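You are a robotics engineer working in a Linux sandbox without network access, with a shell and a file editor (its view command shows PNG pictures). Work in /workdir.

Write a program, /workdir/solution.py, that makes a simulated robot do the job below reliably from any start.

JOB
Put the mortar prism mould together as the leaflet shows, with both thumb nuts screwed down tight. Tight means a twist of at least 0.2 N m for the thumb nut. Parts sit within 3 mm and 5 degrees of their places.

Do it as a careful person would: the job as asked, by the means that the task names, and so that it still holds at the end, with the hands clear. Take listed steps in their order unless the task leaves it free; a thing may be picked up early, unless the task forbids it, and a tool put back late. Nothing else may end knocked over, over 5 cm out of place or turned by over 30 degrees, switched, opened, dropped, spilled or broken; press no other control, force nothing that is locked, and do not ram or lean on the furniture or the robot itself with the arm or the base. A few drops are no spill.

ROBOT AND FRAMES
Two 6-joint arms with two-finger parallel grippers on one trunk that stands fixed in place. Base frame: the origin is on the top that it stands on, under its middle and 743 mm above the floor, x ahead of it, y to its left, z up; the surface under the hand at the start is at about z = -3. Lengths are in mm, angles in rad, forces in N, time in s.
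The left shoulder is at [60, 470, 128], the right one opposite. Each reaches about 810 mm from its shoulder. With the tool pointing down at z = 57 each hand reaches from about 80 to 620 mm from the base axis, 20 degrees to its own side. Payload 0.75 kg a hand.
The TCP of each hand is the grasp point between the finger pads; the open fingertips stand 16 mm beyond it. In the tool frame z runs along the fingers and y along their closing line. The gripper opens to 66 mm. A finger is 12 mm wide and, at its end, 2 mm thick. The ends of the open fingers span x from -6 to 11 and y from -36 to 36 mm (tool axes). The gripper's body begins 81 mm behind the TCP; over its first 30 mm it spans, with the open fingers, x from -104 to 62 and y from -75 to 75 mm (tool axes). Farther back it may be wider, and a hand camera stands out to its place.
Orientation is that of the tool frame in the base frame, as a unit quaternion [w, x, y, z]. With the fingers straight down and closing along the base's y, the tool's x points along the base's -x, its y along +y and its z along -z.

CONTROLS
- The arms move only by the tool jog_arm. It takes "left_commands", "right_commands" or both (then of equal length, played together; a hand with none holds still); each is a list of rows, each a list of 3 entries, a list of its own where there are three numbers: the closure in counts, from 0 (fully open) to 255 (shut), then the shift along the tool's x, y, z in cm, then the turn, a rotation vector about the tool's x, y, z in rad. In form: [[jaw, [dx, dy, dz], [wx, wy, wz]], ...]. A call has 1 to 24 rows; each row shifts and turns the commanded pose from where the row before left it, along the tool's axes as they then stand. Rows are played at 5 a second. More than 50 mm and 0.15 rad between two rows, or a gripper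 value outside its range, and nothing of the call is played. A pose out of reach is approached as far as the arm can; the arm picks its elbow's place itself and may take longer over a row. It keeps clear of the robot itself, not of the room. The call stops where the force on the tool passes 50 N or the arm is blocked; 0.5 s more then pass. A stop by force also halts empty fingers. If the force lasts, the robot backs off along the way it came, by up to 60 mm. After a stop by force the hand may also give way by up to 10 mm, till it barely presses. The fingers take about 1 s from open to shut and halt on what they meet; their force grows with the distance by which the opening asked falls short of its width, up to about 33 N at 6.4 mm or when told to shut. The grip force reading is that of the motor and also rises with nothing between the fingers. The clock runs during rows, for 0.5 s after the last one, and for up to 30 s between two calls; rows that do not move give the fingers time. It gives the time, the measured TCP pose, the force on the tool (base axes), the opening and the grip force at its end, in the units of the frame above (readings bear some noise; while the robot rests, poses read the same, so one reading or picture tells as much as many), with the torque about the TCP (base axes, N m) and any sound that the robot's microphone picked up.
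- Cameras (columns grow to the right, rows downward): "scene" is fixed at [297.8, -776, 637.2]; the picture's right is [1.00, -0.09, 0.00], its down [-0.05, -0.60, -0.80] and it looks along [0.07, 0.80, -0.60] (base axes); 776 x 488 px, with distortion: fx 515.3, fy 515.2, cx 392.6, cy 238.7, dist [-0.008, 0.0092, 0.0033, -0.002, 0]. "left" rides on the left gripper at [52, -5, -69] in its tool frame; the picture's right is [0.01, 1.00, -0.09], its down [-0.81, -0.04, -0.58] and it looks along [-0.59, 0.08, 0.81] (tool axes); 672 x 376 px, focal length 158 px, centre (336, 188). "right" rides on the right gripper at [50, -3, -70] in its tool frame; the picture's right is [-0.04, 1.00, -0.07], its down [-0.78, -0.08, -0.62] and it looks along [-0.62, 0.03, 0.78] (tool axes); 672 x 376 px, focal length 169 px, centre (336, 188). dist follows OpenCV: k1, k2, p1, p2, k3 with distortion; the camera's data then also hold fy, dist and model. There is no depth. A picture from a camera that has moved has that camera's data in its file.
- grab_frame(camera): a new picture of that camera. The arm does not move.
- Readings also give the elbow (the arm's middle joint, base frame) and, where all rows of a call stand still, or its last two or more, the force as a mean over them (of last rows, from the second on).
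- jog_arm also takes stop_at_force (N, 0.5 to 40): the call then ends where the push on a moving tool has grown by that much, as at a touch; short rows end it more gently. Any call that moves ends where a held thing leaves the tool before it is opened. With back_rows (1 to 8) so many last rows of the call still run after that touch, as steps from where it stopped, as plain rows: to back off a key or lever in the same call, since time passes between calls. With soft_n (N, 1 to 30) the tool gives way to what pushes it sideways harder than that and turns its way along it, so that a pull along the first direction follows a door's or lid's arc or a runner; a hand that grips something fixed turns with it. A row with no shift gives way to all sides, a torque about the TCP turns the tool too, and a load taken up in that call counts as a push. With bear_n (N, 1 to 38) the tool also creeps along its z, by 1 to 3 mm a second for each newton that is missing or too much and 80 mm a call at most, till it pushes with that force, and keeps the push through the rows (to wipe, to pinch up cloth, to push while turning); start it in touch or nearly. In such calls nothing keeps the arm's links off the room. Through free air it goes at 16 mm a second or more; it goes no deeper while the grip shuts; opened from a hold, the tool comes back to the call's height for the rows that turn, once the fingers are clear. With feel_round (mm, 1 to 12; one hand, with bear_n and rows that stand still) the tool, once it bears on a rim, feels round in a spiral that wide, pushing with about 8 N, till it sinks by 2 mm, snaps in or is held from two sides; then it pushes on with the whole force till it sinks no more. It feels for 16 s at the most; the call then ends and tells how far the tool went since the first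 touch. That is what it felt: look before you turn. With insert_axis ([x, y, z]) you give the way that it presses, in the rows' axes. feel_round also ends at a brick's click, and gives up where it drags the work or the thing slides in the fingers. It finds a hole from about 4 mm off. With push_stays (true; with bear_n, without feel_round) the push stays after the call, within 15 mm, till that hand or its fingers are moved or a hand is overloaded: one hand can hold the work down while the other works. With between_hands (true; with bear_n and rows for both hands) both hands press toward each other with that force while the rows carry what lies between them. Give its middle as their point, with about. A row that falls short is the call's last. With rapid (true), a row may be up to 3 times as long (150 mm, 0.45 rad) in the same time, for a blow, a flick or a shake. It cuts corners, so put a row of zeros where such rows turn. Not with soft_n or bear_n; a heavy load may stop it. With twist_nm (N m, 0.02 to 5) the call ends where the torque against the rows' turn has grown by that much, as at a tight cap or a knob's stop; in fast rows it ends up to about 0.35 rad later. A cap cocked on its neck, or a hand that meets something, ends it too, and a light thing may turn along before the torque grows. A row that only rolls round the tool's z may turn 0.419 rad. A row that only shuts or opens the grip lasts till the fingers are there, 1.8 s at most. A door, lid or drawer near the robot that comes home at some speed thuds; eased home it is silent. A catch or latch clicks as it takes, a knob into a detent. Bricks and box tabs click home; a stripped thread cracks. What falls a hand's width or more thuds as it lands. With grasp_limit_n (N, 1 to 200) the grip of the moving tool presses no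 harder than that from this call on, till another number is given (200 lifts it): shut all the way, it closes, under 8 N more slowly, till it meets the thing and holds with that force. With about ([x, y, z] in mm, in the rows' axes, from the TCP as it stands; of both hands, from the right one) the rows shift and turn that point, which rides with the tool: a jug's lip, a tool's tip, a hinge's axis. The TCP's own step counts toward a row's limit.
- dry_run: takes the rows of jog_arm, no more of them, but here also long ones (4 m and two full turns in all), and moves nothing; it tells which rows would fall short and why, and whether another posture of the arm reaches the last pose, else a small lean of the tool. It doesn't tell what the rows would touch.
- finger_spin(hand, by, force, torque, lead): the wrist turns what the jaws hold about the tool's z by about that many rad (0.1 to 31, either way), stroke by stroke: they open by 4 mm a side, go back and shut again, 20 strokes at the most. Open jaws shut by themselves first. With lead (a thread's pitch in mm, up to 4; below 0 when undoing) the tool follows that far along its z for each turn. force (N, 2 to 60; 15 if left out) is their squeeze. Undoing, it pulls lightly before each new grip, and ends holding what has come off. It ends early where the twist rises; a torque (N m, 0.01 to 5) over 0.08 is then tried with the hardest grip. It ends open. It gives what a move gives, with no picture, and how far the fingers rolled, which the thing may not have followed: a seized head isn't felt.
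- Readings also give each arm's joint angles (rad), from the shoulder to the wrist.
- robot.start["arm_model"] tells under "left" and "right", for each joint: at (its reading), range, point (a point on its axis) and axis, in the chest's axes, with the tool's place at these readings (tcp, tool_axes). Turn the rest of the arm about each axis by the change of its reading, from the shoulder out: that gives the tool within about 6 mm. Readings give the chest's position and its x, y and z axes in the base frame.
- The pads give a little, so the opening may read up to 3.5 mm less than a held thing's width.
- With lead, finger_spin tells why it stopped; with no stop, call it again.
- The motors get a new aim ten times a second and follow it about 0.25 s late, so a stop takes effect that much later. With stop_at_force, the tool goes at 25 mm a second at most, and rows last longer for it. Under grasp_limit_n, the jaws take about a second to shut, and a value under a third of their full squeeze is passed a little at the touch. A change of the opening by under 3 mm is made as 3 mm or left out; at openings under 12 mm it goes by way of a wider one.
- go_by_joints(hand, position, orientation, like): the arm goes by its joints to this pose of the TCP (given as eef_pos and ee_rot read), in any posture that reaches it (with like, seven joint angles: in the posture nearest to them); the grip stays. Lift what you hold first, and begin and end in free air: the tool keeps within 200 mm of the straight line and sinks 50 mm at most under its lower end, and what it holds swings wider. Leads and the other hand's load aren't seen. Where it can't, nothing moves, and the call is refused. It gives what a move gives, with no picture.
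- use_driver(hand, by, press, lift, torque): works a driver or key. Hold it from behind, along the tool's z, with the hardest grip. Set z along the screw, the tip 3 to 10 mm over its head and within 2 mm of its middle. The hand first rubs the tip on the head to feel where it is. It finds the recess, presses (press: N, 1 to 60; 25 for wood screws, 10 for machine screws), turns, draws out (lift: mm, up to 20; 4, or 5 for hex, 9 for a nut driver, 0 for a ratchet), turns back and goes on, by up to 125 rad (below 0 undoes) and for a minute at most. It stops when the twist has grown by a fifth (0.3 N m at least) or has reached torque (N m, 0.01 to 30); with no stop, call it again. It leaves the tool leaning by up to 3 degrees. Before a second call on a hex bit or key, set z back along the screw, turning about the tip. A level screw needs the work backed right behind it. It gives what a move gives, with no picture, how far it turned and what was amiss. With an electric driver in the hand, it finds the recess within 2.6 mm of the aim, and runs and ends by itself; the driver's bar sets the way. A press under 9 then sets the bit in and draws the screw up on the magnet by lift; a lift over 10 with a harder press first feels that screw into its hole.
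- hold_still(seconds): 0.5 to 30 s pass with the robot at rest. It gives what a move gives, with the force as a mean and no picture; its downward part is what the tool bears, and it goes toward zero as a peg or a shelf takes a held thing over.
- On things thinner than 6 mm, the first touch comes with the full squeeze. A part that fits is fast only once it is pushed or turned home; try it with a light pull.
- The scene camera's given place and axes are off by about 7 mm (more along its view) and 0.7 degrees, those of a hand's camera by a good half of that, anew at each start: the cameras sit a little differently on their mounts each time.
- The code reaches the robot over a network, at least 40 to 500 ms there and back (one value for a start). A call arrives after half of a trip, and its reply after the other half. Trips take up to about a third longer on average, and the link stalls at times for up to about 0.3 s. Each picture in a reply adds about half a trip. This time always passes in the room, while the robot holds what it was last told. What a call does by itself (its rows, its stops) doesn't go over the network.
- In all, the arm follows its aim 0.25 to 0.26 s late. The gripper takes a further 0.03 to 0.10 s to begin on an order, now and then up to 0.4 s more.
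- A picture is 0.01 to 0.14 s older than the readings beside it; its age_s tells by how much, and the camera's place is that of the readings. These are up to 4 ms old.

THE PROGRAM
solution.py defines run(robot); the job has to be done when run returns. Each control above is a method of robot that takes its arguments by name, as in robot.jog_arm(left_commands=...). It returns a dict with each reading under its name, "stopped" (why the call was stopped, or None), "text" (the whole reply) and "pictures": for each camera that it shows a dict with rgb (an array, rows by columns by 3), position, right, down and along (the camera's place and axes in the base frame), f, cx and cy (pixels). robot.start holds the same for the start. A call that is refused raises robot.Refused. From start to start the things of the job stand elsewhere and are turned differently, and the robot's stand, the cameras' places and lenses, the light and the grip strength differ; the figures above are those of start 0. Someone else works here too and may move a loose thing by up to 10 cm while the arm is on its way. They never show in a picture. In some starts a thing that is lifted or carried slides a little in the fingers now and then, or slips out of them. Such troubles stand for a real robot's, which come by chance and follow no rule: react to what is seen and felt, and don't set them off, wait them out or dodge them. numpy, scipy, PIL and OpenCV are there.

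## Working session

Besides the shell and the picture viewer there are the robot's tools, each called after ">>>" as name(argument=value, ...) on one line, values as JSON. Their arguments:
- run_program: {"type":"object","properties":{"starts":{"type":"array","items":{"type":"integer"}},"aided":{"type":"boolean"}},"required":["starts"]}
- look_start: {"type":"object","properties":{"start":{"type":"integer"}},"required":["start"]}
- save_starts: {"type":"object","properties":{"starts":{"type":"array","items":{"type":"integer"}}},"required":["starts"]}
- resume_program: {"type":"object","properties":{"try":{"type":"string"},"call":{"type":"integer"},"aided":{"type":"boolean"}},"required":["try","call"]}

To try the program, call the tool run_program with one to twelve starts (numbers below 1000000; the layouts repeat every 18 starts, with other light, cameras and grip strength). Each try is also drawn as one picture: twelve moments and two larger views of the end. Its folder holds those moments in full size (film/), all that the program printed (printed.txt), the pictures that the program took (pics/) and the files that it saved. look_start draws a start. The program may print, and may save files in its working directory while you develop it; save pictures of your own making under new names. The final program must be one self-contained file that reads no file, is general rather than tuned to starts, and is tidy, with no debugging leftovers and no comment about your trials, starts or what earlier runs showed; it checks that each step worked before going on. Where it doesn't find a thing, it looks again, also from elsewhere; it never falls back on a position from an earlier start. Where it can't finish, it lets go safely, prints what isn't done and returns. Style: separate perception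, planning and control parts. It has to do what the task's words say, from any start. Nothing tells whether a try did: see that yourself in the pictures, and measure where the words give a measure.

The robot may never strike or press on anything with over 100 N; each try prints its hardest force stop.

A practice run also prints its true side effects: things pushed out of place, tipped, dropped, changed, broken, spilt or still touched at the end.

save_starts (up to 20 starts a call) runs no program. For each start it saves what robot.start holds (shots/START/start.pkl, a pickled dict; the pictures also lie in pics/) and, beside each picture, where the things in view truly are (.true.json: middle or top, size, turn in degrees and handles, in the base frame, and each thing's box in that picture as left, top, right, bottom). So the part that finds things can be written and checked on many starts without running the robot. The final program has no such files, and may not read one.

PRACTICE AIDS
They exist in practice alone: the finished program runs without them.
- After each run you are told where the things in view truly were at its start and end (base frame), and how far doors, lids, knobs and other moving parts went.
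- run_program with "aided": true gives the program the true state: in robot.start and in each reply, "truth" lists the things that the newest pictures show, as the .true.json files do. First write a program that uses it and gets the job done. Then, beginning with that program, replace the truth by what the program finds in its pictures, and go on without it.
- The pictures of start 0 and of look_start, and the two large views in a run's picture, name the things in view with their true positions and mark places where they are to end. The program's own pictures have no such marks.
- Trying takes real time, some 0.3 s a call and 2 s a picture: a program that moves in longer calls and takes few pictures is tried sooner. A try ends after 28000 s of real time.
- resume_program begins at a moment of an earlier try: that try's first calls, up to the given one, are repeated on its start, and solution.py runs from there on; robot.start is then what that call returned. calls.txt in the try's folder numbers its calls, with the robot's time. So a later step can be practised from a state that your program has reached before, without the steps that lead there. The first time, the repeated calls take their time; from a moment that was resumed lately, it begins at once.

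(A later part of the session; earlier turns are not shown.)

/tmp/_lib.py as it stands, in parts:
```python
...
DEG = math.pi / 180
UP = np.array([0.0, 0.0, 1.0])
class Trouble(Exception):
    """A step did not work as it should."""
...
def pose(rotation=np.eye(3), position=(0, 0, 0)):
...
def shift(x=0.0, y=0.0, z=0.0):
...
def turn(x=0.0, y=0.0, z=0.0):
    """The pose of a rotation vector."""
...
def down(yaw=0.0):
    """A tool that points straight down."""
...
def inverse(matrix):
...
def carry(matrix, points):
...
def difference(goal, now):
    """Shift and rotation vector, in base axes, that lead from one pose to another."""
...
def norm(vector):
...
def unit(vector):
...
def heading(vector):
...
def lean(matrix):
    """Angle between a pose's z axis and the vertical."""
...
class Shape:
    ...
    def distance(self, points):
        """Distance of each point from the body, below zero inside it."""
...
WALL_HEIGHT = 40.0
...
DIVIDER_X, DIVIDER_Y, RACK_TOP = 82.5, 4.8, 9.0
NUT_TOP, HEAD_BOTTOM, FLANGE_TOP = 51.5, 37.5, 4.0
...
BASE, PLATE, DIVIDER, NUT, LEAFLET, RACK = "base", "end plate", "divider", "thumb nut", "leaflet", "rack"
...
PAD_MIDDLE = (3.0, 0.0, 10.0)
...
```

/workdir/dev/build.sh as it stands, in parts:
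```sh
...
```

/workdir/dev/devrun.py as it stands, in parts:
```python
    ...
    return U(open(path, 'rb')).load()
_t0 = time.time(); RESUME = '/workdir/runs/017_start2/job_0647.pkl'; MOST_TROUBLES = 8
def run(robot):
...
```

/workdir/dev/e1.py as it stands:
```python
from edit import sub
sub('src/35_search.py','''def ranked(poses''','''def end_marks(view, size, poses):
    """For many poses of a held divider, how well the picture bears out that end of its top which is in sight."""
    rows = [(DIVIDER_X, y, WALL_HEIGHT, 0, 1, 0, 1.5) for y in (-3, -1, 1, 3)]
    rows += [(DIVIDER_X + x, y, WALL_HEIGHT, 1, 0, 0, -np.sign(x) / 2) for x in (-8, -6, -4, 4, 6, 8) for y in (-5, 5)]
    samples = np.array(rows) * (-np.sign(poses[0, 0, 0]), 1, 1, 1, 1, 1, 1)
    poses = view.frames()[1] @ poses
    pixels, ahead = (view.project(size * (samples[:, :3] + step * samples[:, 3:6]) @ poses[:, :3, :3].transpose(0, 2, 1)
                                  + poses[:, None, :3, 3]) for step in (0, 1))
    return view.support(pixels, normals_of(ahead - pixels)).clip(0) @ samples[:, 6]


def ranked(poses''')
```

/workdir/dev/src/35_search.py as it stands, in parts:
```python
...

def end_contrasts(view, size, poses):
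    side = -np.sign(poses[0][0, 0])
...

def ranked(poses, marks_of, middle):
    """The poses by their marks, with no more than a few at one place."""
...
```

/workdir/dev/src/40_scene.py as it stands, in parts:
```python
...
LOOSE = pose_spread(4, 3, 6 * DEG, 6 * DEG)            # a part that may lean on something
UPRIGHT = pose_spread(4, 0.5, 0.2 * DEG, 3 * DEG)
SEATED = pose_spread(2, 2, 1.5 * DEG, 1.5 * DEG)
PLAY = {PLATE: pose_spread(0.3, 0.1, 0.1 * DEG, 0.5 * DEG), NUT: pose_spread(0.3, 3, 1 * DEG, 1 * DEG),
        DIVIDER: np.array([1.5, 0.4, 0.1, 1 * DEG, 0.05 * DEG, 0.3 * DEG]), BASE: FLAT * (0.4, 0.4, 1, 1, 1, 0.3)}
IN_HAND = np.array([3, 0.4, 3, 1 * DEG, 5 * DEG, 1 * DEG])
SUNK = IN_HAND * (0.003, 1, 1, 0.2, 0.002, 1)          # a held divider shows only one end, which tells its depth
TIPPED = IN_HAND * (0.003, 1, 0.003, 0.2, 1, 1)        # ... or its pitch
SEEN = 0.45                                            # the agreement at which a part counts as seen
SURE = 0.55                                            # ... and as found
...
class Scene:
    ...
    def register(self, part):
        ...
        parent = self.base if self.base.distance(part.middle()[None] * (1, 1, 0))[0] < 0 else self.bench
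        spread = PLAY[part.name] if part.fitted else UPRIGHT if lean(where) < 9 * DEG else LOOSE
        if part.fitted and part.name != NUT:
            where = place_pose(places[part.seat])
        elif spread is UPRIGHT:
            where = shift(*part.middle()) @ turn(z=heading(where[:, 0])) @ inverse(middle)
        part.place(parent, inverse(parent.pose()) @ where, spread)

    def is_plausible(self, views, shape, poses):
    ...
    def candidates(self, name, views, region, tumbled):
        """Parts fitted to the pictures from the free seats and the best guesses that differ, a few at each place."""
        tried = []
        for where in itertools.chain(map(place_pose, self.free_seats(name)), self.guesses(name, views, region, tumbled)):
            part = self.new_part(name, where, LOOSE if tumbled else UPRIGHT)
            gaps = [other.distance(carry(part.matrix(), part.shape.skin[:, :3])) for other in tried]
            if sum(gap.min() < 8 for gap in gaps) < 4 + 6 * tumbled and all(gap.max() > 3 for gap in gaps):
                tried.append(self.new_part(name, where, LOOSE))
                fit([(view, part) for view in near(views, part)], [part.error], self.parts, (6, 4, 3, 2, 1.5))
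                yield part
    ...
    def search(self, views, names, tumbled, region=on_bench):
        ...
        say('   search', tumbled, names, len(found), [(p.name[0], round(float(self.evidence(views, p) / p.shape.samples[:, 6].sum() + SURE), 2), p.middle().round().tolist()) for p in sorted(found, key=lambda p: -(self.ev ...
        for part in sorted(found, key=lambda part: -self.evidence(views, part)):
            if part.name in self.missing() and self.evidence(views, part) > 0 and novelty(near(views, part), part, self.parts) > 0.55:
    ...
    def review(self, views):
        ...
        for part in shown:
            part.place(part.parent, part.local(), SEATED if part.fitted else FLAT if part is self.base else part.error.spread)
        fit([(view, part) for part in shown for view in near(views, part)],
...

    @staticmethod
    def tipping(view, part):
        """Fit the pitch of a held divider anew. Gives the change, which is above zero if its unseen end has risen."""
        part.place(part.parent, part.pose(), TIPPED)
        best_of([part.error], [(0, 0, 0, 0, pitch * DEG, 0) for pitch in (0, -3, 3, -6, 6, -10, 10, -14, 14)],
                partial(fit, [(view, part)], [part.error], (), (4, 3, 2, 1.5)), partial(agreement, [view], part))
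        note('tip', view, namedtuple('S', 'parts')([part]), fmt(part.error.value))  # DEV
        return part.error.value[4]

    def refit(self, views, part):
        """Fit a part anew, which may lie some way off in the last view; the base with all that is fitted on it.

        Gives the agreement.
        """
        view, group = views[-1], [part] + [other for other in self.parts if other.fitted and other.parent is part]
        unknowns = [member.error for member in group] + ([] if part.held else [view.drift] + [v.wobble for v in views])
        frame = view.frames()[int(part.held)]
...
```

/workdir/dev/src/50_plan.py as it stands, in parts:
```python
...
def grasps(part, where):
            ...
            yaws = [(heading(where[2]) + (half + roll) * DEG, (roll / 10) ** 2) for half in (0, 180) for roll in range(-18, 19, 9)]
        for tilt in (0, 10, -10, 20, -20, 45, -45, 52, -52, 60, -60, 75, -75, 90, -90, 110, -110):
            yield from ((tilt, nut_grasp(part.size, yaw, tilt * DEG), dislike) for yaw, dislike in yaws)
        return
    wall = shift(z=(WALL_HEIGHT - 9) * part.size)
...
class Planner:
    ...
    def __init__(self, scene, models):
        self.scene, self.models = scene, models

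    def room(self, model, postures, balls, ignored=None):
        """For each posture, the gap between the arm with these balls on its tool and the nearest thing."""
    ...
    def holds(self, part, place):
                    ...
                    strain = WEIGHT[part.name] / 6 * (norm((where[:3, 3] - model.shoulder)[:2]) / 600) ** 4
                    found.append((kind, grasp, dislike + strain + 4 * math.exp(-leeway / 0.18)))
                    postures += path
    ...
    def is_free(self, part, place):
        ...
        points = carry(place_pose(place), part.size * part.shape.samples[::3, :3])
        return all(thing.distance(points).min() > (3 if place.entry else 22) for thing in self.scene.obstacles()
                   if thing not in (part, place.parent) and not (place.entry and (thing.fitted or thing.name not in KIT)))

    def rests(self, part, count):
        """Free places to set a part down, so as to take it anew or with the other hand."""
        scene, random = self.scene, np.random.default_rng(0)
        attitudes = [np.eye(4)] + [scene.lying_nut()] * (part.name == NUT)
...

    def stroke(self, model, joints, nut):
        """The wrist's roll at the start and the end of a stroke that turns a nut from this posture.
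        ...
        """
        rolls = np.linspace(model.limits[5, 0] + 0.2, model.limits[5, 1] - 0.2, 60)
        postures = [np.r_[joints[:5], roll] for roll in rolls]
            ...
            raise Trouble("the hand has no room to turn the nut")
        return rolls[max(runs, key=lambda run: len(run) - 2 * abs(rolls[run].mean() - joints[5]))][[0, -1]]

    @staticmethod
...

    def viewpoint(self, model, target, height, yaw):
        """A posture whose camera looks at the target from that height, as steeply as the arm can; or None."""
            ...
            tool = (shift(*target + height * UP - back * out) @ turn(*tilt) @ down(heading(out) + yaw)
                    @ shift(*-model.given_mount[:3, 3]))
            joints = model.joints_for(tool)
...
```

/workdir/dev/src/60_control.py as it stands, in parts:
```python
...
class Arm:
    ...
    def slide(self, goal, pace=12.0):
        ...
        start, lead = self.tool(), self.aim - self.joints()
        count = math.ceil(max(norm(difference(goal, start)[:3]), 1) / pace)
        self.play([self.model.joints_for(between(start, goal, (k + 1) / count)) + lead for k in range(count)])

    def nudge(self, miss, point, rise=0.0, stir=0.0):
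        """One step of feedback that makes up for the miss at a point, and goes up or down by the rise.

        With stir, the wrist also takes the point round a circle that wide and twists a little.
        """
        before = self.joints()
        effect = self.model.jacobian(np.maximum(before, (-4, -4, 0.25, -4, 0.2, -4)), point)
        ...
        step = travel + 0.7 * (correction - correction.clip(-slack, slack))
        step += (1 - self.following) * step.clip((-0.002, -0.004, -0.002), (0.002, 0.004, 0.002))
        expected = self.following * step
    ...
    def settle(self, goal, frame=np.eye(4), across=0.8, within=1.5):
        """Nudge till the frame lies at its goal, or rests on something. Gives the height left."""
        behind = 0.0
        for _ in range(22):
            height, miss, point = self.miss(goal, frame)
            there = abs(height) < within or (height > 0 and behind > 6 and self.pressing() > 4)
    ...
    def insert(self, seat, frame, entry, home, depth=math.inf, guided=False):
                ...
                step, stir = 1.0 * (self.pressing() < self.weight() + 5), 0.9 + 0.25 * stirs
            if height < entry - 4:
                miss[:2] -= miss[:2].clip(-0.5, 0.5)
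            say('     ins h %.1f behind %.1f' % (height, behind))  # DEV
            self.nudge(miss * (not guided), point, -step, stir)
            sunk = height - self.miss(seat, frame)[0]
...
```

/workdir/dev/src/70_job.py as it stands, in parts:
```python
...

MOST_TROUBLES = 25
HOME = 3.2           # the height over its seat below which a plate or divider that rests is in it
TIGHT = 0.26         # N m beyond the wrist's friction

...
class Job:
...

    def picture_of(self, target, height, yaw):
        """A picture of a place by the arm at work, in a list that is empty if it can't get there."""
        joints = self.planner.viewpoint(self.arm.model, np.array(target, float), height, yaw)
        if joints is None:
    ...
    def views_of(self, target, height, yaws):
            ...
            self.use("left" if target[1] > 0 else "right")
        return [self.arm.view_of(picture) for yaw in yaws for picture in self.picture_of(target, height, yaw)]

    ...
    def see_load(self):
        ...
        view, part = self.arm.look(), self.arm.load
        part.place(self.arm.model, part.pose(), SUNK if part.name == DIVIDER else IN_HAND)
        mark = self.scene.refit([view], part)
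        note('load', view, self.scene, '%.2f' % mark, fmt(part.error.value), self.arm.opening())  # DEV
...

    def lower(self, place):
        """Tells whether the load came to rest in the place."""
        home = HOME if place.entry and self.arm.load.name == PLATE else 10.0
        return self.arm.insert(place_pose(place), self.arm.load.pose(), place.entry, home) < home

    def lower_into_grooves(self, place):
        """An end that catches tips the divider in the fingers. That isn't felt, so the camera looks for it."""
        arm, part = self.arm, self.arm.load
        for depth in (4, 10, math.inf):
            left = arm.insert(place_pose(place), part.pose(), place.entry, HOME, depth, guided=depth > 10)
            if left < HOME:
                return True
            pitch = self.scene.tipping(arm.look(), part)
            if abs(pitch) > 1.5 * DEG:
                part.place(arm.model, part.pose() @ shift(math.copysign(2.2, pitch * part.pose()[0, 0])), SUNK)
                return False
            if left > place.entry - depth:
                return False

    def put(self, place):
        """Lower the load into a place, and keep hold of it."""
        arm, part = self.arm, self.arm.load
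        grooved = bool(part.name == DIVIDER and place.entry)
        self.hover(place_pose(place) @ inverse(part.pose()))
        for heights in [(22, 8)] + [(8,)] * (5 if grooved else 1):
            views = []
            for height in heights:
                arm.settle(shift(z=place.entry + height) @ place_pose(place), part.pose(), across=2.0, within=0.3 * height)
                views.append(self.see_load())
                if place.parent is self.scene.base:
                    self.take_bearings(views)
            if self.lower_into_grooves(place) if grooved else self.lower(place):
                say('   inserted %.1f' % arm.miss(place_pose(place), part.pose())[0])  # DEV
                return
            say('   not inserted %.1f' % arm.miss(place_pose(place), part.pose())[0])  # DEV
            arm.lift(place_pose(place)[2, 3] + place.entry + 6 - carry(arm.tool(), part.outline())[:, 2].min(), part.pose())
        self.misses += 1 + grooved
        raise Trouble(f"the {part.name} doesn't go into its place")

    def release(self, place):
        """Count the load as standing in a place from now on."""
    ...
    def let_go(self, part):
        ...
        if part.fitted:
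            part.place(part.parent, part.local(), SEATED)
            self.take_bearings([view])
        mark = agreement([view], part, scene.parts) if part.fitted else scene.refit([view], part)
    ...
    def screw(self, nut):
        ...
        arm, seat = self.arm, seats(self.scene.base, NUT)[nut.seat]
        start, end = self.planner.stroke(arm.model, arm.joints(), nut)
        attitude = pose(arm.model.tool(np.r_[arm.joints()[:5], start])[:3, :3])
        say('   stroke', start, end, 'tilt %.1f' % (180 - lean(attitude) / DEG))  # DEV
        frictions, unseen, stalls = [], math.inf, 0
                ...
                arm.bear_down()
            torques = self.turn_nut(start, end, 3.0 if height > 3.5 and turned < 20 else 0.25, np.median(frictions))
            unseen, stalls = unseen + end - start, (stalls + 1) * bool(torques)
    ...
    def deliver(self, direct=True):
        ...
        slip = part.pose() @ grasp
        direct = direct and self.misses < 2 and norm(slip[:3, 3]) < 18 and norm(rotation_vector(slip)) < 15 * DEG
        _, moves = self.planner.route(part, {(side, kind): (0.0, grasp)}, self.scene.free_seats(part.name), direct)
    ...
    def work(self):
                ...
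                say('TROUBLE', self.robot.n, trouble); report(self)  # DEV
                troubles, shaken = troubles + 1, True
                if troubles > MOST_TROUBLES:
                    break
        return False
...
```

```bash
cd /workdir/dev; python3 - <<'E'
import re
s=open('src/35_search.py').read()
a=s.index('def end_contrasts'); b=s.index('def ranked')
s=s[:a]+'''def end_marks(view, size, poses):
    """How well the picture bears out the end of a held divider's top, for poses that put it ever further out.

    The top is plain up to its end, and there differs from what is beside it and beyond it.
    """
    points = size * np.array([(-np.sign(poses[0][0, 0]) * DIVIDER_X, y, WALL_HEIGHT) for y in (-8, 0, 8)])
    pixels = np.array([view.project(carry(where, points)) for where in view.frames()[1] @ poses])
    step, colours = 1.2 * unit(pixels[-1, 1] - pixels[0, 1]), np.log(cv2.blur(view.light, (3, 1)) + 0.02)
    inner, outer = (cv2.remap(colours, (pixels + way * step).astype(np.float32), None, cv2.INTER_LINEAR) for way in (-1, 1))
    across = np.linalg.norm(outer - inner, axis=2)[:, 1]
    beside, beyond = (np.linalg.norm(np.diff(row, axis=1), axis=2).min(1) for row in (inner, outer))
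    before = np.r_[np.zeros(12), np.maximum.accumulate(across)[:-12]]
    return np.array([1.5, 1, -1, -1.5]) @ [contrast / (contrast + 0.3) for contrast in (across, beside, beyond, before)]


'''+s[b:]
open('src/35_search.py','w').write(s)
E
cat > t7.py <<'E'
exec(open('lib.py').read())
D=pickle.load(open('/tmp/div.pkl','rb')); ims=[]; inner=[]; peak=[]
for run,a,seq in D:
    job=restore(run,a); arm=job.arms[seq[0][1]]; m=arm.model; part=arm.load; out=[]
    ds=np.arange(30,-22,-0.25); poses=np.array([part.pose()@shift(z=-d) for d in ds])
    for n,side,pic,op,p,t in seq:
        v=View(m,pic,op); mk=end_marks(v,part.size,poses); k=mk.argmax()
        second=mk[np.abs(ds-ds[k])>3].max()
        out.append('%.1f'%ds[k]+('(%.1f/%.1f)'%(mk[k],second) if mk[k]-second<.2 else ''))
    print(run[-1],a,' '.join(out))
E
python3 t7.py
```

```text
2 711 -0.2 -0.2 0.2 0.2 0.0
2 778 0.8 0.5(0.9/0.7) -0.2 5.0 4.0 -0.8 -1.5 7.0 8.0 7.5 7.8
2 914 0.2 0.2 0.5 0.5 1.0
2 968 -0.2 0.0 0.0 -0.2 -0.2 -0.2 0.0 1.0 9.2(1.1/1.0) 11.8 12.2 12.2 14.5 16.0 15.8 15.5 24.8 25.8 21.5 21.5 21.5 21.5
2 1310 -2.2(1.0/0.8) 0.0 0.5 -0.2 0.0
2 1368 -9.2(0.7/0.6) -0.5 -0.5 -0.5 -0.2
2 1437 0.2 -0.5 0.0 -0.2 4.2 4.2 4.2 10.5 10.5 13.2 6.8(0.8/0.7) 12.8 13.2 13.2 16.8 16.8 16.5 16.2
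2 1617 -0.2(0.7/0.6) 0.2 -1.0 2.5 -0.2 2.5 2.5 13.2 13.5 19.8 18.8 19.5 19.5
2 1762 -5.8 -7.8(0.8/0.7) -16.0 -21.8(0.6/0.5) -5.8 -6.0 -6.0 -6.0 -6.0 -6.0 -5.0 -5.8 -3.8 -19.2 -2.5 30.0(0.9/0.9) -1.2 -1.5 5.0
2 2027 -9.8 -9.5 -9.8 -9.5 -9.8 -9.5 -10.0 1.5 1.8 2.5 2.8 13.2 13.0(0.7/0.7) 13.5 13.0 13.5 12.8 13.5
2 2286 0.2 0.0 0.0 0.0 -0.2
2 2356 -0.2 -0.2 -0.2 0.5 8.2 5.2 12.0 12.0 7.2(0.8/0.8) 12.2
2 2463 0.2 0.0 -0.2 0.2 0.5(1.0/0.9)
2 2541 -0.2 -0.2 0.0 2.0 2.5 9.0 9.0 9.0 9.0
7 635 0.0 13.8 12.8 4.2 3.8 3.8(0.8/0.6) 3.5 3.2 3.8(0.8/0.6) 3.8(0.7/0.6) -16.5(0.9/0.8) 4.0 3.8(0.8/0.7) 3.5(0.7/0.6)
7 835 -0.2 0.2 0.0 0.2 0.2
7 909 -13.8 -13.2 -13.0 -13.0 -13.2
7 990 0.2 -0.2 0.0(0.6/0.5) -4.5 -4.2 -4.2(0.7/0.6) -4.0
7 1079 0.0 -0.5 0.2 0.2 -0.2 -0.2(1.0/0.9) 0.2 8.8 -3.5 -2.5(1.1/1.1) -2.2 -3.2(1.1/0.9) -2.0 -1.8 -2.0
7 1286 1.2 0.8 0.2 0.2 0.0
7 1356 -7.5 -9.0(0.9/0.9) -7.2 -7.8 -7.8 7.2 7.0 7.0 6.8 11.5 -11.5(0.9/0.7) 10.8 11.0 12.2 11.2 11.8 11.5
7 1566 -0.2 5.0 5.0 4.0 -17.8(0.5/0.5) 5.0(0.7/0.5) 5.0 4.8 5.0 5.0 3.2 4.8 5.0 5.2 5.2
7 1726 -0.2(1.0/0.9) -17.5 -0.2 -4.8 -4.0 -4.8 -4.5 -17.5(1.3/1.1) -4.5 -5.0 -4.8 -4.8 -6.0 -4.0
7 1918 -0.5(0.9/0.7) -16.8(1.3/1.2) 3.2 -6.8 -6.8 -4.5 -3.0 -3.0 -3.0 -3.0 -2.8
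7 2061 5.8 6.0 6.0
3 1081 0.0 -0.2 -0.2 0.0 0.0
3 1149 -20.2 -0.2 0.0 0.0 0.0
3 1216 0.0 -0.2 -0.2 -0.2 10.0 10.2 10.2 17.5 19.5 19.2 23.0 23.8 23.8(0.9/0.7) 23.8
3 1362 0.2 -0.2 -0.2 -0.2 5.8 7.0 6.8 11.0 11.5 11.8 15.8 15.8 15.8 15.5
3 1513 -0.2 0.0 -0.2 -0.2 -0.2
```

```bash
cd /workdir/dev; sed -i 's/np.array(\[1.5, 1, -1, -1.5\])/np.array([2, 1, -0.5, -2])/' src/35_search.py; cat > t7.py <<'E'
exec(open('lib.py').read())
D=pickle.load(open('/tmp/div.pkl','rb')); ims=[]; inner=[]; peak=[]
for run,a,seq in D:
    job=restore(run,a); arm=job.arms[seq[0][1]]; m=arm.model; part=arm.load; out=[]; prev=0
    for n,side,pic,op,p,t in seq:
        ds=prev+np.arange(18,-16,-0.25); poses=np.array([part.pose()@shift(z=-d) for d in ds])
        v=View(m,pic,op); mk=end_marks(v,part.size,poses); same=np.abs(ds-prev)<1.3; gain=mk[~same].max()-mk[same].max()
        if gain>0.4: prev=ds[mk.argmax()]
        out.append(('%.1f'%prev if gain>0.4 else '-')+('(%.1f)'%gain if 0.1<gain<0.7 else ''))
    print(run[-1],a,' '.join(out))
E
python3 t7.py
```

```text
2 711 - - - - -
2 778 - - - 5.0 - -0.8 - 7.0 - - -
2 914 - - - - -
2 968 - - - - - - - - 9.5 12.2 - - 14.5(0.6) - - - 24.8 - 21.2 - - -
2 1310 -(0.3) - - - -
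2 1368 - - - - -
2 1437 - - - - 4.2 - - 10.8 - 13.2 - - - - 16.8 - - -
2 1617 - - - 2.5 - - - 13.2 - 19.8 - - -
2 1762 -5.8 -8.8 -16.0 2.0 -5.8 - - - - - - - -3.8 -19.2 -2.5 - - - 2.5
2 2027 -9.8 - - - - - - 1.5 - - - 13.2 - - - - - -
2 2286 - - - - -
2 2356 - - - - 8.5 -(0.3) 12.2 - - -
2 2463 - - - - -
2 2541 - - - 2.2(0.6) - 9.2 - - -
7 635 - 13.8 - 4.2 - - - - - -(0.3) - - - -
7 835 - - - - -
7 909 -13.8 - - - -
7 990 - - - -4.2 - - -
7 1079 - - - - - - - 8.5 -3.5 - - - -(0.2) - -
7 1286 - - - - -
7 1356 -7.5 - - - - 7.2 - - - 11.5 - - - - - - -
7 1566 - 5.0 - - - - - - - - - - - - -
7 1726 - - - -4.5 - - - - - - - - - -
7 1918 - 3.2 - -6.5 - -4.5 - - -(0.1) -(0.1) -(0.1)
7 2061 5.8 - -
3 1081 - - - - -
3 1149 - - - - -
3 1216 - - - - 10.0 - - 17.8 -(0.2) -(0.1) 23.0 - - -
3 1362 - - - - 5.8 - - 11.0 - - 16.0 - - -
3 1513 - - - - -
```

```bash
cd /workdir/dev; cat > t6.py <<'E'
exec(open('lib.py').read())
D=pickle.load(open('/tmp/div.pkl','rb'))
for R,A in (('022_start3',(1216,1362)),('022_start2',(778,1437,1617,2541))):
  st,log=load(R)
  for run,a,seq in D:
    if run==R and a in A:
        out=[]
        for n,side,pic,op,p,t in seq[2:]:
            B=[t for _,k,r in log[n-8:n] for t in r.get('truth',[]) if 'base' in t['name']][-1]
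            F=inverse(shift(*B['centre'][:2])@turn(z=B['yaw']*DEG)); c=carry(F,t['centre'])
            out.append('%d(%.1f %.1f %d t%d y%d)'%(n,*c,t['tilt'],(t['yaw']-B['yaw']+90)%180-90))
        print(run,a,' '.join(out))
  del log
E
python3 t6.py
```

```text
022_start3 1216 1225(-6.7 -80.8 90 t0 y0) 1234(-7.7 -81.0 77 t0 y0) 1238(-6.7 -80.8 67 t7 y0) 1253(-4.0 -79.2 91 t1 y0) 1261(-4.1 -78.2 76 t1 y0) 1265(-4.9 -79.4 69 t6 y0) 1277(-4.0 -79.2 91 t2 y0) 1287(-1.8 -79.8 76 t1 y0) 1290(-2.8 -80.0 71 t4 y0) 1301(-1.0 -78.6 92 t3 y0) 1307(1.1 -79.2 77 t2 y0) 1312(1.1 -79.2 69 t2 y0)
022_start3 1362 1370(-6.9 -79.8 92 t0 y0) 1382(-8.1 -79.0 77 t1 y0) 1385(-7.9 -80.0 71 t5 y0) 1397(-4.7 -80.4 92 t2 y0) 1408(-4.9 -79.4 76 t1 y0) 1410(-4.9 -79.4 72 t4 y0) 1422(-2.0 -78.8 91 t2 y0) 1431(-3.0 -79.0 75 t2 y-1) 1434(-4.0 -79.2 70 t5 y-1) 1448(-1.0 -78.6 90 t2 y-1) 1455(0.2 -79.4 76 t1 y0) 1458(0.2 -79.4 70 t2 y0)
022_start2 778 788(0.6 26.2 77 t1 y0) 798(0.5 25.2 62 t4 y0) 811(-2.5 25.6 76 t0 y0) 822(-0.6 24.3 61 t4 y0) 834(1.5 25.0 73 t0 y1) 850(-0.5 25.3 60 t5 y0) 862(-1.5 25.5 77 t1 y0) 876(-0.5 25.3 59 t1 y0) 879(-0.5 25.3 52 t1 y0)
022_start2 1437 1446(-6.7 74.7 82 t1 y0) 1454(-6.7 74.7 67 t1 y0) 1457(-6.5 75.6 62 t4 y1) 1468(-3.6 75.2 82 t1 y0) 1477(-3.6 75.2 66 t1 y0) 1480(-3.4 76.2 59 t6 y0) 1492(-0.6 74.8 79 t1 y0) 1500(-0.6 74.8 64 t3 y0) 1514(1.4 74.5 75 t1 y1) 1524(0.4 74.7 62 t1 y0) 1536(-1.3 76.9 75 t3 y0) 1544(-1.6 74.9 66 t3 y0) 1547(-1.6 74.9 61 t5 y0) 1559(1.5 75.5 81 t3 y1) 1569(0.4 74.7 66 t3 y0) 1572(0.4 74.7 58 t3 y0)
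022_start2 1617 1624(5.9 -23.0 81 t1 y-1) 1634(5.9 -23.0 65 t2 y0) 1643(6.7 -24.2 81 t4 y-1) 1652(9.0 -22.5 65 t5 y-1) 1663(5.7 -24.0 79 t2 y0) 1675(5.7 -24.0 61 t5 y0) 1688(5.9 -23.0 76 t2 y0) 1697(5.7 -24.0 63 t3 y0) 1710(2.7 -23.6 77 t2 y0) 1723(0.6 -24.3 60 t1 y0) 1725(0.6 -24.3 54 t1 y0)
022_start2 2541 2548(-3.4 76.2 78 t1 y1) 2557(-3.6 75.2 64 t3 y0) 2568(-0.6 74.8 77 t0 y1) 2578(-0.7 73.8 60 t5 y0) 2590(0.4 74.7 77 t0 y1) 2603(0.4 74.7 59 t1 y0) 2605(0.4 74.7 56 t0 y0)
```

```bash
cd /workdir/dev; awk '/^DELIVER divider 1229/,/^TROUBLE 1234/' ../runs/022_start2/out.txt | cut -c1-200; cat > t8.py <<'E'
exec(open('lib.py').read())
st,log=load('022_start2'); m=ArmModel(st,'left'); np.set_printoptions(precision=3)
for i in range(1228,1235):
    n,k,r=log[i]
    if n=='jog_arm': print(i+1,m.read(r),r['left_eef_pos'],r['left_ft_force'],len(k['left_commands']),np.sum([c[1] for c in k['left_commands']],0),np.sum([c[2] for c in k['left_commands']],0))
E
python3 t8.py
```

```text
DELIVER divider 1229 [('left', (0, 20), array([ 166., -114.,   -8.])), ('right', (0, 10), array([282., -42.,   6.]))]
       swung left [-1.09  0.96  0.32  0.07  1.85 -1.77] [320.5 1.1 185.5 | -67.23 166.72 0.40]
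       swung left [-1.44  1.18  0.28  0.14  1.61  2.2 ] [173.6 -114.3 74.8 | 175.57 -35.16 9.43]
   #1234 jog_arm stopped in row 1 (left hand): the force on the tool passed its limit at 51 N (the readings are from after the stop); the commanded pose is now the measured one ['stops so far: 1, the 
TROUBLE 1234 the left arm was stopped in row 1 (left hand): the force on the tool passed its limit at 51 N (the readings are from after the stop); the commanded pose is now the measured one
1230 [-1.086  0.949  0.343  0.065  1.839 -1.782] [322.6, -1.0, 189.5] [-10.3, 20.5, -15.3] 4 [-0.085 -0.024 -1.588] [-0.005 -0.006 -0.011]
1231 [-1.236  1.062  0.29   0.105  1.751 -0.021] [266.0, -59.3, 143.6] [-4.8, 15.7, -9.3] 24 [ 4.602 -6.448  4.14 ] [ 0.012 -0.041  1.928]
1232 [-1.416  1.252  0.123  0.152  1.703  2.009] [181.9, -115.3, 85.3] [0.3, 4.7, -6.1] 24 [-8.522 -3.213  4.516] [-0.05  -0.005  2.201]
1233 [-1.429  1.267  0.11   0.155  1.701  2.192] [175.0, -118.1, 80.3] [-2.8, 14.2, -6.1] 6 [-0.73   0.647  0.387] [-0.003  0.004  0.196]
1234 [-1.448  1.239  0.348  0.122  1.638  2.194] [154.5, -95.4, 25.4] [-2.0, 15.5, -3.0] 1 [-2.536 -1.016  1.149] [ 0.046 -0.081  0.04 ]
```

```bash
cd /workdir/dev; cat > e1.py <<'E'
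from edit import sub
S='src/40_scene.py'
sub(S,'''UPRIGHT = pose_spread(4, 0.5, 0.2 * DEG, 3 * DEG)
SEATED = pose_spread(2, 2, 1.5 * DEG, 1.5 * DEG)
''','''PROPPED = pose_spread(4, 1, 1.5 * DEG, 3 * DEG)        # ... once it has been seen from several sides
UPRIGHT = pose_spread(4, 0.5, 0.2 * DEG, 3 * DEG)
''')
sub(S,'''SUNK = IN_HAND * (0.003, 1, 1, 0.2, 0.002, 1)          # a held divider shows only one end, which tells its depth
TIPPED = IN_HAND * (0.003, 1, 0.003, 0.2, 1, 1)        # ... or its pitch
''','''SIDEWAYS = IN_HAND * (0.003, 1, 0.003, 0.2, 0.002, 1)  # all that the long edges of a held divider tell
''')
sub(S,'''        spread = PLAY[part.name] if part.fitted else UPRIGHT if lean(where) < 9 * DEG else LOOSE
        if part.fitted and part.name != NUT:
            where = place_pose(places[part.seat])
        elif spread is UPRIGHT:
            where = shift(*part.middle()) @ turn(z=heading(where[:, 0])) @ inverse(middle)
        part.place(parent, inverse(parent.pose()) @ where, spread)
''','''        local, spread = inverse(parent.pose()) @ where, UPRIGHT
        x, y, z = (local @ middle)[:3, 3]
        if part.fitted:
            local, spread = local if part.name == NUT else places[part.seat].local, PLAY[part.name]
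        elif lean(local) < 9 * DEG:
            height = z - middle[2, 3]
            local = shift(x, y, z - height * (height < 4)) @ turn(z=heading(local[:, 0])) @ inverse(middle)
        elif part.name == NUT and abs(local[2, 2]) < 0.5 and self.stands_alone(part, parent):
            local = shift(x, y) @ turn(z=heading(local[:, 2])) @ self.lying_nut()
        else:
            spread = PROPPED
        part.place(parent, local, spread)

    def stands_alone(self, part, parent):
        """Whether a part has nothing to lean on. The rack, whose extent isn't known well, lies round its dividers."""
        return all(thing.distance(part.outline()).min() > (25 if thing.name == RACK else 6)
                   for thing in self.obstacles() if thing not in (part, parent))
''')
sub(S,'''        tried = []
        for where in itertools.chain(map(place_pose, self.free_seats(name)), self.guesses(name, views, region, tumbled)):
            part''','''        tried = []
        for seat in self.free_seats(name):
            part = Part(name, self.scale, seat.parent, seat.local, PLAY[name])
            fit([(view, part) for view in near(views, part)], [part.error], self.parts)
            yield part
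        for where in self.guesses(name, views, region, tumbled):
            part''')
sub(S,'''        for part in sorted(found, key=lambda part: -self.evidence(views, part)):''',
'''        for part in sorted(found, key=lambda part: (part.parent is self.bench, -self.evidence(views, part))):''')
sub(S,'''            part.place(part.parent, part.local(), SEATED if part.fitted else FLAT if part is self.base else part.error.spread)''',
'''            part.place(part.parent, part.local(), FLAT if part is self.base else part.error.spread)''')
s=open(S).read(); a=s.index('    @staticmethod\n    def tipping'); b=s.index('    def refit')
s=s[:a]+'''    @staticmethod
    def follow_end(view, part, pushed):
        """A held divider shows only one end. That sinks as the divider slides, or tips where it has been pushed.

        Gives how far the end has sunk.
        """
        drops, pads = np.arange(18, -16, -0.25), shift(*PAD_MIDDLE)
        poses = np.array([pads @ turn(y=drop / (0.9 * DIVIDER_X * part.size)) @ inverse(pads) @ part.pose() if pushed
                          else part.pose() @ shift(z=-drop) for drop in drops])
        drop = drops[np.argmax(end_marks(view, part.size, poses) + 0.4 * (np.abs(drops) < 1.3))]
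        drop *= abs(drop) > 1.3
        part.place(part.parent, poses[drops == drop][0], SIDEWAYS)
        note('end', view, namedtuple('S', 'parts')([part]), drop) if pushed or drop else 0  # DEV
        return drop

'''+s[b:]
open(S,'w').write(s)

P='src/50_plan.py'
sub(P,'''        for tilt in (0, 10, -10, 20, -20, 45, -45, 52, -52, 60, -60, 75, -75, 90, -90, 110, -110):
            yield from ((tilt, nut_grasp(part.size, yaw, tilt * DEG), dislike) for yaw, dislike in yaws)
''','''        for tilt in (0, 10, -10, 20, -20, 45, -45, 52, -52, 60, -60, 75, -75, 90, -90, 110, -110, 135, -135):
            yield from ((tilt, nut_grasp(part.size, yaw, tilt * DEG), dislike + 2 * (abs(tilt) > 90)) for yaw, dislike in yaws)
''')
sub(P,'4 * math.exp(-leeway / 0.18)','7 * math.exp(-leeway / 0.15)')
sub(P,'''        return all(thing.distance(points).min() > (3 if place.entry else 22) for thing in self.scene.obstacles()
                   if thing''','''        return all(thing.distance(points).min() > (3 if place.entry else 38 if thing.name == RACK else 22)
                   for thing in self.scene.obstacles() if thing''')
s=open(P).read(); a=s.index('    def stroke'); b=s.index('        rolls = np.linspace')
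s=s[:a]+'''    def stroke(self, model, nut):
        """The tool's attitude at the start of a stroke that turns a nut, and the wrist's roll at its start and end.

        The tool leans no more than the arm's reach demands. Then its strokes are short, so that
        its pads stay nearly flat on the head.
        """
        top = carry(nut.matrix(), (0, 0, NUT_TOP))
        out = unit((top - model.shoulder) * (1, 1, 0))
        for tilt in np.arange(30) * DEG:
            joints = model.joints_for(shift(*top) @ turn(*tilt * np.cross(out, UP)) @ down(heading(out)))
            if joints[2] > 0.4:
                break
'''+s[b:]
open(P,'w').write(s)
sub(P,'''        return rolls[max(runs, key=lambda run: len(run) - 2 * abs(rolls[run].mean() - joints[5]))][[0, -1]]
''','''        run = max(runs, key=len)
        return pose(model.tool(postures[run[0]])[:3, :3]), rolls[run[0]], rolls[run[-1]]
''')
sub(P,'def viewpoint(self, model, target, height, yaw):','def viewpoint(self, model, target, height, yaw, aside):')
sub(P,'''                    @ shift(*-model.given_mount[:3, 3]))''','''                    @ shift(aside) @ shift(*-model.given_mount[:3, 3]))''')

C='src/60_control.py'
sub(C,'''        count = math.ceil(max(norm(difference(goal, start)[:3]), 1) / pace)''','''        count = math.ceil(max(norm(difference(goal, start) * (1, 1, 1, 300, 300, 100)), 1) / pace)''')
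sub(C,'''    def nudge(self, miss, point, rise=0.0, stir=0.0):''','''    def nudge(self, miss, point, rise=0.0, stir=0.0, steady=False):''')
sub(C,'''and twists a little.
''','''and twists a little.
        A steady step leaves waist and elbow alone, since they move by jerks.
''')
sub(C,'''        step += (1 - self.following)''','''        if steady:
            step = np.array([0, rise / effect[2, 1], 0])
        step *= 0.04 / max(0.04, abs(step[2]))
        step += (1 - self.following)''')
sub(C,'''        behind = 0.0
        for _ in range(22):
''','''        behind, (_, miss, point) = 0.0, self.miss(goal, frame)
        if norm(miss[3:5]) > 3 * DEG:
            self.slide(pose(goal[:3, :3], point) @ inverse(frame), 6.0)
        for _ in range(22):
''')
sub(C,'''            if height < entry - 4:
                miss[:2] -= miss[:2].clip(-0.5, 0.5)
''','''            steady = entry - 4 < height < entry + 6 and entry > 0 and off < 4
            if height < entry - 4:
                miss[:2] -= miss[:2].clip(-0.5, 0.5)
''')
sub(C,'''self.nudge(miss * (not guided), point, -step, stir)''','''self.nudge(miss * (0, 0, 0, 1, 1, 0) if guided else miss, point, -step, stir, steady)''')

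J='src/70_job.py'
sub(J,'''HOME = 3.2           # the height over its seat below which a plate or divider that rests is in it
TIGHT = 0.26         # N m beyond''','''HOME = {PLATE: 3.2, DIVIDER: 7.0, NUT: 11.0}           # a part that rests less high over its seat is in it
TIGHT = 0.26                                           # N m beyond''')
sub(J,'def picture_of(self, target, height, yaw):','def picture_of(self, target, height, yaw, aside=0.0):')
sub(J,'np.array(target, float), height, yaw)','np.array(target, float), height, yaw, aside)')
sub(J,'for picture in self.picture_of(target, height, yaw)]','for picture in self.picture_of(target, height, yaw, 70)]')
sub(J,'''        part.place(self.arm.model, part.pose(), SUNK if part.name == DIVIDER else IN_HAND)
''','''        part.place(self.arm.model, part.pose(), IN_HAND)
        if part.name == DIVIDER and abs(self.scene.follow_end(view, part, False)) > 6:
            self.misses += 2
''')
s=open(J).read(); a=s.index('    def lower(self'); b=s.index('    def release')
s=s[:a]+'''    def lower(self, place):
        """Tells whether the load came to rest in the place."""
        home = HOME[self.arm.load.name] if place.entry else 10.0
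        return self.arm.insert(place_pose(place), self.arm.load.pose(), place.entry, home) < home

    def lower_into_grooves(self, place):
        """An end that catches tips the divider in the fingers. That isn't felt, so the camera looks for it."""
        arm, part = self.arm, self.arm.load
        for depth in (4, 10, math.inf):
            left = arm.insert(place_pose(place), part.pose(), place.entry, HOME[DIVIDER], depth, guided=depth > 10)
            if left < HOME[DIVIDER]:
                return True
            if drop := self.scene.follow_end(arm.look(), part, True):
                part.place(arm.model, part.pose() @ shift(math.copysign(1.7, drop * part.pose()[0, 0])), SIDEWAYS)
            if drop or left > place.entry - depth:
                return False

    def put(self, place):
        """Lower the load into a place, and keep hold of it. Tells whether it went in."""
        arm, part = self.arm, self.arm.load
        self.hover(place_pose(place) @ inverse(part.pose()))
        for heights in ((22, 8), (8,), (8,)):
            views = []
            for height in heights:
                arm.settle(shift(z=place.entry + height) @ place_pose(place), part.pose(), across=2.0, within=0.3 * height)
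                views.append(self.see_load())
                if place.parent is self.scene.base:
                    self.take_bearings(views)
            if self.lower_into_grooves(place) if part.name == DIVIDER and place.entry else self.lower(place):
                say('   inserted %.1f' % arm.miss(place_pose(place), part.pose())[0])  # DEV
                return True
            say('   not inserted %.1f' % arm.miss(place_pose(place), part.pose())[0])  # DEV
            arm.lift(place_pose(place)[2, 3] + place.entry + 6 - carry(arm.tool(), part.outline())[:, 2].min(), part.pose())
            self.misses += 1
            if self.misses >= MOST_MISSES or not place.entry:
                break
        raise Trouble(f"the {part.name} doesn't go into its place")

'''.replace(' Tells whether it went in.','').replace("# DEV\n                return True\n","# DEV\n                return\n")+s[b:]
open(J,'w').write(s)
sub(J,'MOST_TROUBLES = 25\n','MOST_TROUBLES = 25\nMOST_MISSES = 3                                        # before a part is set down and taken anew\n')
sub(J,'self.misses < 2 and','self.misses < MOST_MISSES and')
sub(J,'''            part.place(part.parent, part.local(), SEATED)
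''','')
sub(J,'''        start, end = self.planner.stroke(arm.model, arm.joints(), nut)
        attitude = pose(arm.model.tool(np.r_[arm.joints()[:5], start])[:3, :3])
''','''        attitude, start, end = self.planner.stroke(arm.model, nut)
        rubbing = 0.5 * math.sin(lean(attitude))           # N m with which leaning pads rub on the head
''')
sub(J,'0.25, np.median(frictions))','0.25, np.median(frictions) + rubbing)')
E
PYTHONPATH=. python3 e1.py; grep -n "SEATED\|SUNK\|TIPPED" src/*.py
cat > t7.py <<'E'
exec(open('lib.py').read())
D=pickle.load(open('/tmp/div.pkl','rb')); note=lambda *a:0
for run,a,seq in D:
  if (run[-1],a) in (('2',778),('7',990),('7',1726),('3',1216),('3',1362),('2',1437)):
    job=restore(run,a); arm=job.arms[seq[0][1]]; m=arm.model; part=arm.load; out=[]
    for n,side,pic,op,p,t in seq[:6]:
        v=View(m,pic,op); P=part.pose(); d=Scene.follow_end(v,part,True); out.append('%.1f %.1f° t%d |'%(d,difference(part.pose(),P)[4]/DEG,t['tilt']))
    print(run[-1],a,' '.join(out))
E
python3 t7.py
```

```text
2 778 0.0 0.0° t1 | 0.0 0.0° t1 | -0.0 0.0° t1 | 4.8 3.7° t4 | -0.0 0.0° t0 | -5.5 -4.3° t4 |
2 1437 0.0 0.0° t4 | 0.0 0.0° t1 | 0.0 0.0° t1 | 0.0 0.0° t1 | 4.5 3.5° t4 | 0.0 0.0° t1 |
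7 990 0.0 0.0° t0 | -0.0 0.0° t0 | 0.0 0.0° t1 | -4.8 -3.9° t3 | 0.0 0.0° t0 | 0.0 0.0° t0 |
7 1726 -0.0 0.0° t0 | -0.0 0.0° t1 | -0.0 0.0° t1 | -5.0 -4.1° t3 | 0.0 0.0° t11 | 0.0 0.0° t11 |
3 1216 0.0 0.0° t0 | -0.0 0.0° t0 | 0.0 0.0° t0 | 0.0 0.0° t0 | 10.0 7.3° t7 | 0.0 0.0° t1 |
3 1362 0.0 0.0° t1 | 0.0 0.0° t0 | 0.0 0.0° t0 | 0.0 0.0° t1 | 6.0 4.4° t5 | 0.0 0.0° t2 |
```

```bash
cd /workdir/dev; cat > e1.py <<'E'
from edit import sub
P='src/50_plan.py'; J='src/70_job.py'
sub(P,'''        self.scene, self.models = scene, models
''','''        self.scene, self.models = scene, models
        self.variation = 0                   # another number gives other places to set things down
''')
sub(P,'np.random.default_rng(0)','np.random.default_rng(self.variation)')
sub(J,'''                troubles, shaken = troubles + 1, True
''','''                troubles, shaken = troubles + 1, True
                self.planner.variation = troubles
''')
E
PYTHONPATH=. python3 e1.py; sed -i 's/MOST_TROUBLES = 8/MOST_TROUBLES = 6/' devrun.py; ./build.sh devhooks.py devrun.py
```

```text
(no output)
```

>>> run_program(starts=[39,43,42,46,30,31], aided=true)

```text
start 39: the simulator could not run this start; take another

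start 43: the program ran to its end; ended at 1264 s after 927 calls; force stops 0; side effects: none; picture: runs/023_start43/film.png
truly, at the start (base frame, mm): mould base middle [344.0, -39.0, 14.0], turned -38.0 degrees; end plate middle [366.0, -302.0, 17.0], turned -105.0 degrees; end plate middle [205.0, -437.0, 17.0], turned 178.0 degrees; mould divider middle [229.0, 271.0, 26.0], turned 5.0 degrees; mould divider middle [228.0, 228.0, 26.0], turned 5.0 degrees; mould divider middle [232.0, 184.0, 26.0], turned 5.0 degrees; mould divider middle [236.0, 140.0, 26.0], turned 5.0 degrees; thumb nut middle [384.0, 296.0, 16.0], turned -51.0 degrees; thumb nut middle [251.0, 340.0, 11.0], turned 34.0 degrees; leaflet middle [643.0, -139.0, 127.0], turned -87.0 degrees
truly, at the end (base frame, mm): mould base middle [344.0, -39.0, 14.0], turned -38.0 degrees; end plate middle [420.0, -99.0, 31.0], turned -38.0 degrees; end plate middle [267.0, 22.0, 31.0], turned 142.0 degrees; mould divider middle [329.0, -57.0, 31.0], turned 142.0 degrees; mould divider middle [358.0, -20.0, 31.0], turned 142.0 degrees; mould divider middle [300.0, -94.0, 31.0], turned 142.0 degrees; mould divider middle [388.0, 18.0, 31.0], turned 142.0 degrees; thumb nut middle [427.0, -104.0, 42.0], turned 72.0 degrees; thumb nut middle [261.0, 26.0, 42.0], turned -131.0 degrees
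Trouble: the end plate isn't where it was.
END True []

start 42: the program ran to its end; ended at 1419 s after 991 calls; force stops 0; side effects: none; picture: runs/023_start42/film.png
truly, at the start (base frame, mm): mould base middle [389.0, -25.0, 10.0], turned -20.0 degrees; end plate middle [193.0, -268.0, 14.0], turned 61.0 degrees; end plate middle [332.0, -429.0, 14.0], turned -103.0 degrees; mould divider middle [322.0, 276.0, 22.0], turned 2.0 degrees; mould divider middle [323.0, 232.0, 22.0], turned 2.0 degrees; mould divider middle [325.0, 189.0, 22.0], turned 2.0 degrees; mould divider middle [326.0, 145.0, 22.0], turned 2.0 degrees; thumb nut middle [245.0, 336.0, 7.0], turned 142.0 degrees; thumb nut middle [431.0, 360.0, 7.0], turned -163.0 degrees; leaflet middle [686.0, -170.0, 119.0], turned -79.0 degrees
truly, at the end (base frame, mm): mould base middle [389.0, -25.0, 10.0], turned -20.0 degrees; end plate middle [481.0, -59.0, 27.0], turned -19.0 degrees; end plate middle [297.0, 9.0, 27.0], turned 160.0 degrees; mould divider middle [413.0, 43.0, 27.0], turned 160.0 degrees; mould divider middle [397.0, -2.0, 27.0], turned 160.0 degrees; mould divider middle [381.0, -47.0, 27.0], turned 160.0 degrees; mould divider middle [366.0, -92.0, 27.0], turned 159.0 degrees; thumb nut middle [289.0, 11.0, 38.0], turned 89.0 degrees; thumb nut middle [488.0, -61.0, 38.0], turned 98.0 degrees
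Trouble: the end plate isn't where it was.
Trouble: the right arm was stopped in row 5 (right hand): the held thing left the tool; the commanded pose is now the measured one.
Trouble: the thumb nut didn't stay where it was put.
Trouble: the divider isn't where it was.
END True []

start 46: the program ran to its end; ended at 1241 s after 897 calls; force stops 0; side effects: none; picture: runs/023_start46/film.png
truly, at the start (base frame, mm): mould base middle [291.0, 0.0, 12.0], turned 178.0 degrees; end plate middle [400.0, -176.0, 16.0], turned 110.0 degrees; end plate middle [159.0, -232.0, 16.0], turned -166.0 degrees; mould divider middle [304.0, 350.0, 25.0], turned -3.0 degrees; mould divider middle [302.0, 304.0, 25.0], turned -3.0 degrees; mould divider middle [299.0, 258.0, 25.0], turned -3.0 degrees; mould divider middle [297.0, 211.0, 25.0], turned -3.0 degrees; thumb nut middle [232.0, 440.0, 9.0], turned -81.0 degrees; thumb nut middle [509.0, 249.0, 9.0], turned -2.0 degrees; leaflet middle [659.0, -60.0, 126.0], turned -99.0 degrees
truly, at the end (base frame, mm): mould base middle [291.0, 0.0, 12.0], turned 178.0 degrees; end plate middle [395.0, -3.0, 30.0], turned -2.0 degrees; end plate middle [187.0, 3.0, 30.0], turned 178.0 degrees; mould divider middle [293.0, 76.0, 30.0], turned -1.0 degrees; mould divider middle [292.0, 25.0, 30.0], turned 179.0 degrees; mould divider middle [290.0, -25.0, 30.0], turned 179.0 degrees; mould divider middle [288.0, -76.0, 30.0], turned 178.0 degrees; thumb nut middle [179.0, 3.0, 42.0], turned -150.0 degrees; thumb nut middle [403.0, -3.0, 42.0], turned 109.0 degrees
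END True []

start 30: the program ran to its end; ended at 1728 s after 1410 calls; force stops 0; side effects: none; picture: runs/023_start30/film.png
truly, at the start (base frame, mm): mould base middle [408.0, -160.0, 16.0], turned -87.0 degrees; end plate middle [357.0, -385.0, 20.0], turned -83.0 degrees; end plate middle [264.0, -519.0, 20.0], turned -52.0 degrees; mould divider middle [302.0, 212.0, 29.0], turned 2.0 degrees; mould divider middle [304.0, 164.0, 29.0], turned 2.0 degrees; mould divider middle [306.0, 116.0, 29.0], turned 2.0 degrees; mould divider middle [308.0, 69.0, 29.0], turned 2.0 degrees; thumb nut middle [181.0, 329.0, 13.0], turned 35.0 degrees; thumb nut middle [575.0, 133.0, 13.0], turned 27.0 degrees; leaflet middle [668.0, -157.0, 143.0], turned -77.0 degrees
truly, at the end (base frame, mm): mould base middle [408.0, -160.0, 16.0], turned -87.0 degrees; end plate middle [413.0, -266.0, 35.0], turned -87.0 degrees; end plate middle [402.0, -54.0, 35.0], turned 93.0 degrees; mould divider middle [382.0, -162.0, 35.0], turned 93.0 degrees; mould divider middle [433.0, -159.0, 35.0], turned 93.0 degrees; mould divider middle [485.0, -156.0, 35.0], turned 93.0 degrees; mould divider middle [330.0, -165.0, 35.0], turned -87.0 degrees; thumb nut middle [414.0, -275.0, 47.0], turned -153.0 degrees; thumb nut middle [401.0, -45.0, 47.0], turned 16.0 degrees
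Trouble: the thumb nut isn't where it was.
Trouble: the divider doesn't go into its place.
Trouble: the divider doesn't go into its place.
END True []

start 31: the program ran to its end; ended at 1505 s after 1074 calls; force stops 0; side effects: none; picture: runs/023_start31/film.png
truly, at the start (base frame, mm): mould base middle [356.0, -118.0, 15.0], turned 90.0 degrees; end plate middle [246.0, -352.0, 19.0], turned -73.0 degrees; end plate middle [372.0, -435.0, 19.0], turned 105.0 degrees; mould divider middle [212.0, 229.0, 28.0], turned 3.0 degrees; mould divider middle [214.0, 181.0, 28.0], turned 3.0 degrees; mould divider middle [217.0, 134.0, 28.0], turned 3.0 degrees; mould divider middle [220.0, 86.0, 28.0], turned 3.0 degrees; thumb nut middle [371.0, 84.0, 21.0], turned 98.0 degrees; thumb nut middle [366.0, 176.0, 21.0], turned 125.0 degrees; leaflet middle [587.0, -106.0, 141.0], turned -87.0 degrees
truly, at the end (base frame, mm): mould base middle [356.0, -118.0, 15.0], turned 90.0 degrees; end plate middle [356.0, -225.0, 34.0], turned -90.0 degrees; end plate middle [356.0, -12.0, 34.0], turned 90.0 degrees; mould divider middle [330.0, -118.0, 34.0], turned 90.0 degrees; mould divider middle [382.0, -119.0, 34.0], turned -90.0 degrees; mould divider middle [434.0, -119.0, 34.0], turned -90.0 degrees; mould divider middle [278.0, -119.0, 34.0], turned -90.0 degrees; thumb nut middle [356.0, -3.0, 46.0], turned -72.0 degrees; thumb nut middle [356.0, -233.0, 46.0], turned -80.0 degrees
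Trouble: the right arm was stopped in row 1 (right hand): the held thing left the tool; the commanded pose is now the measured one.
END True []
```

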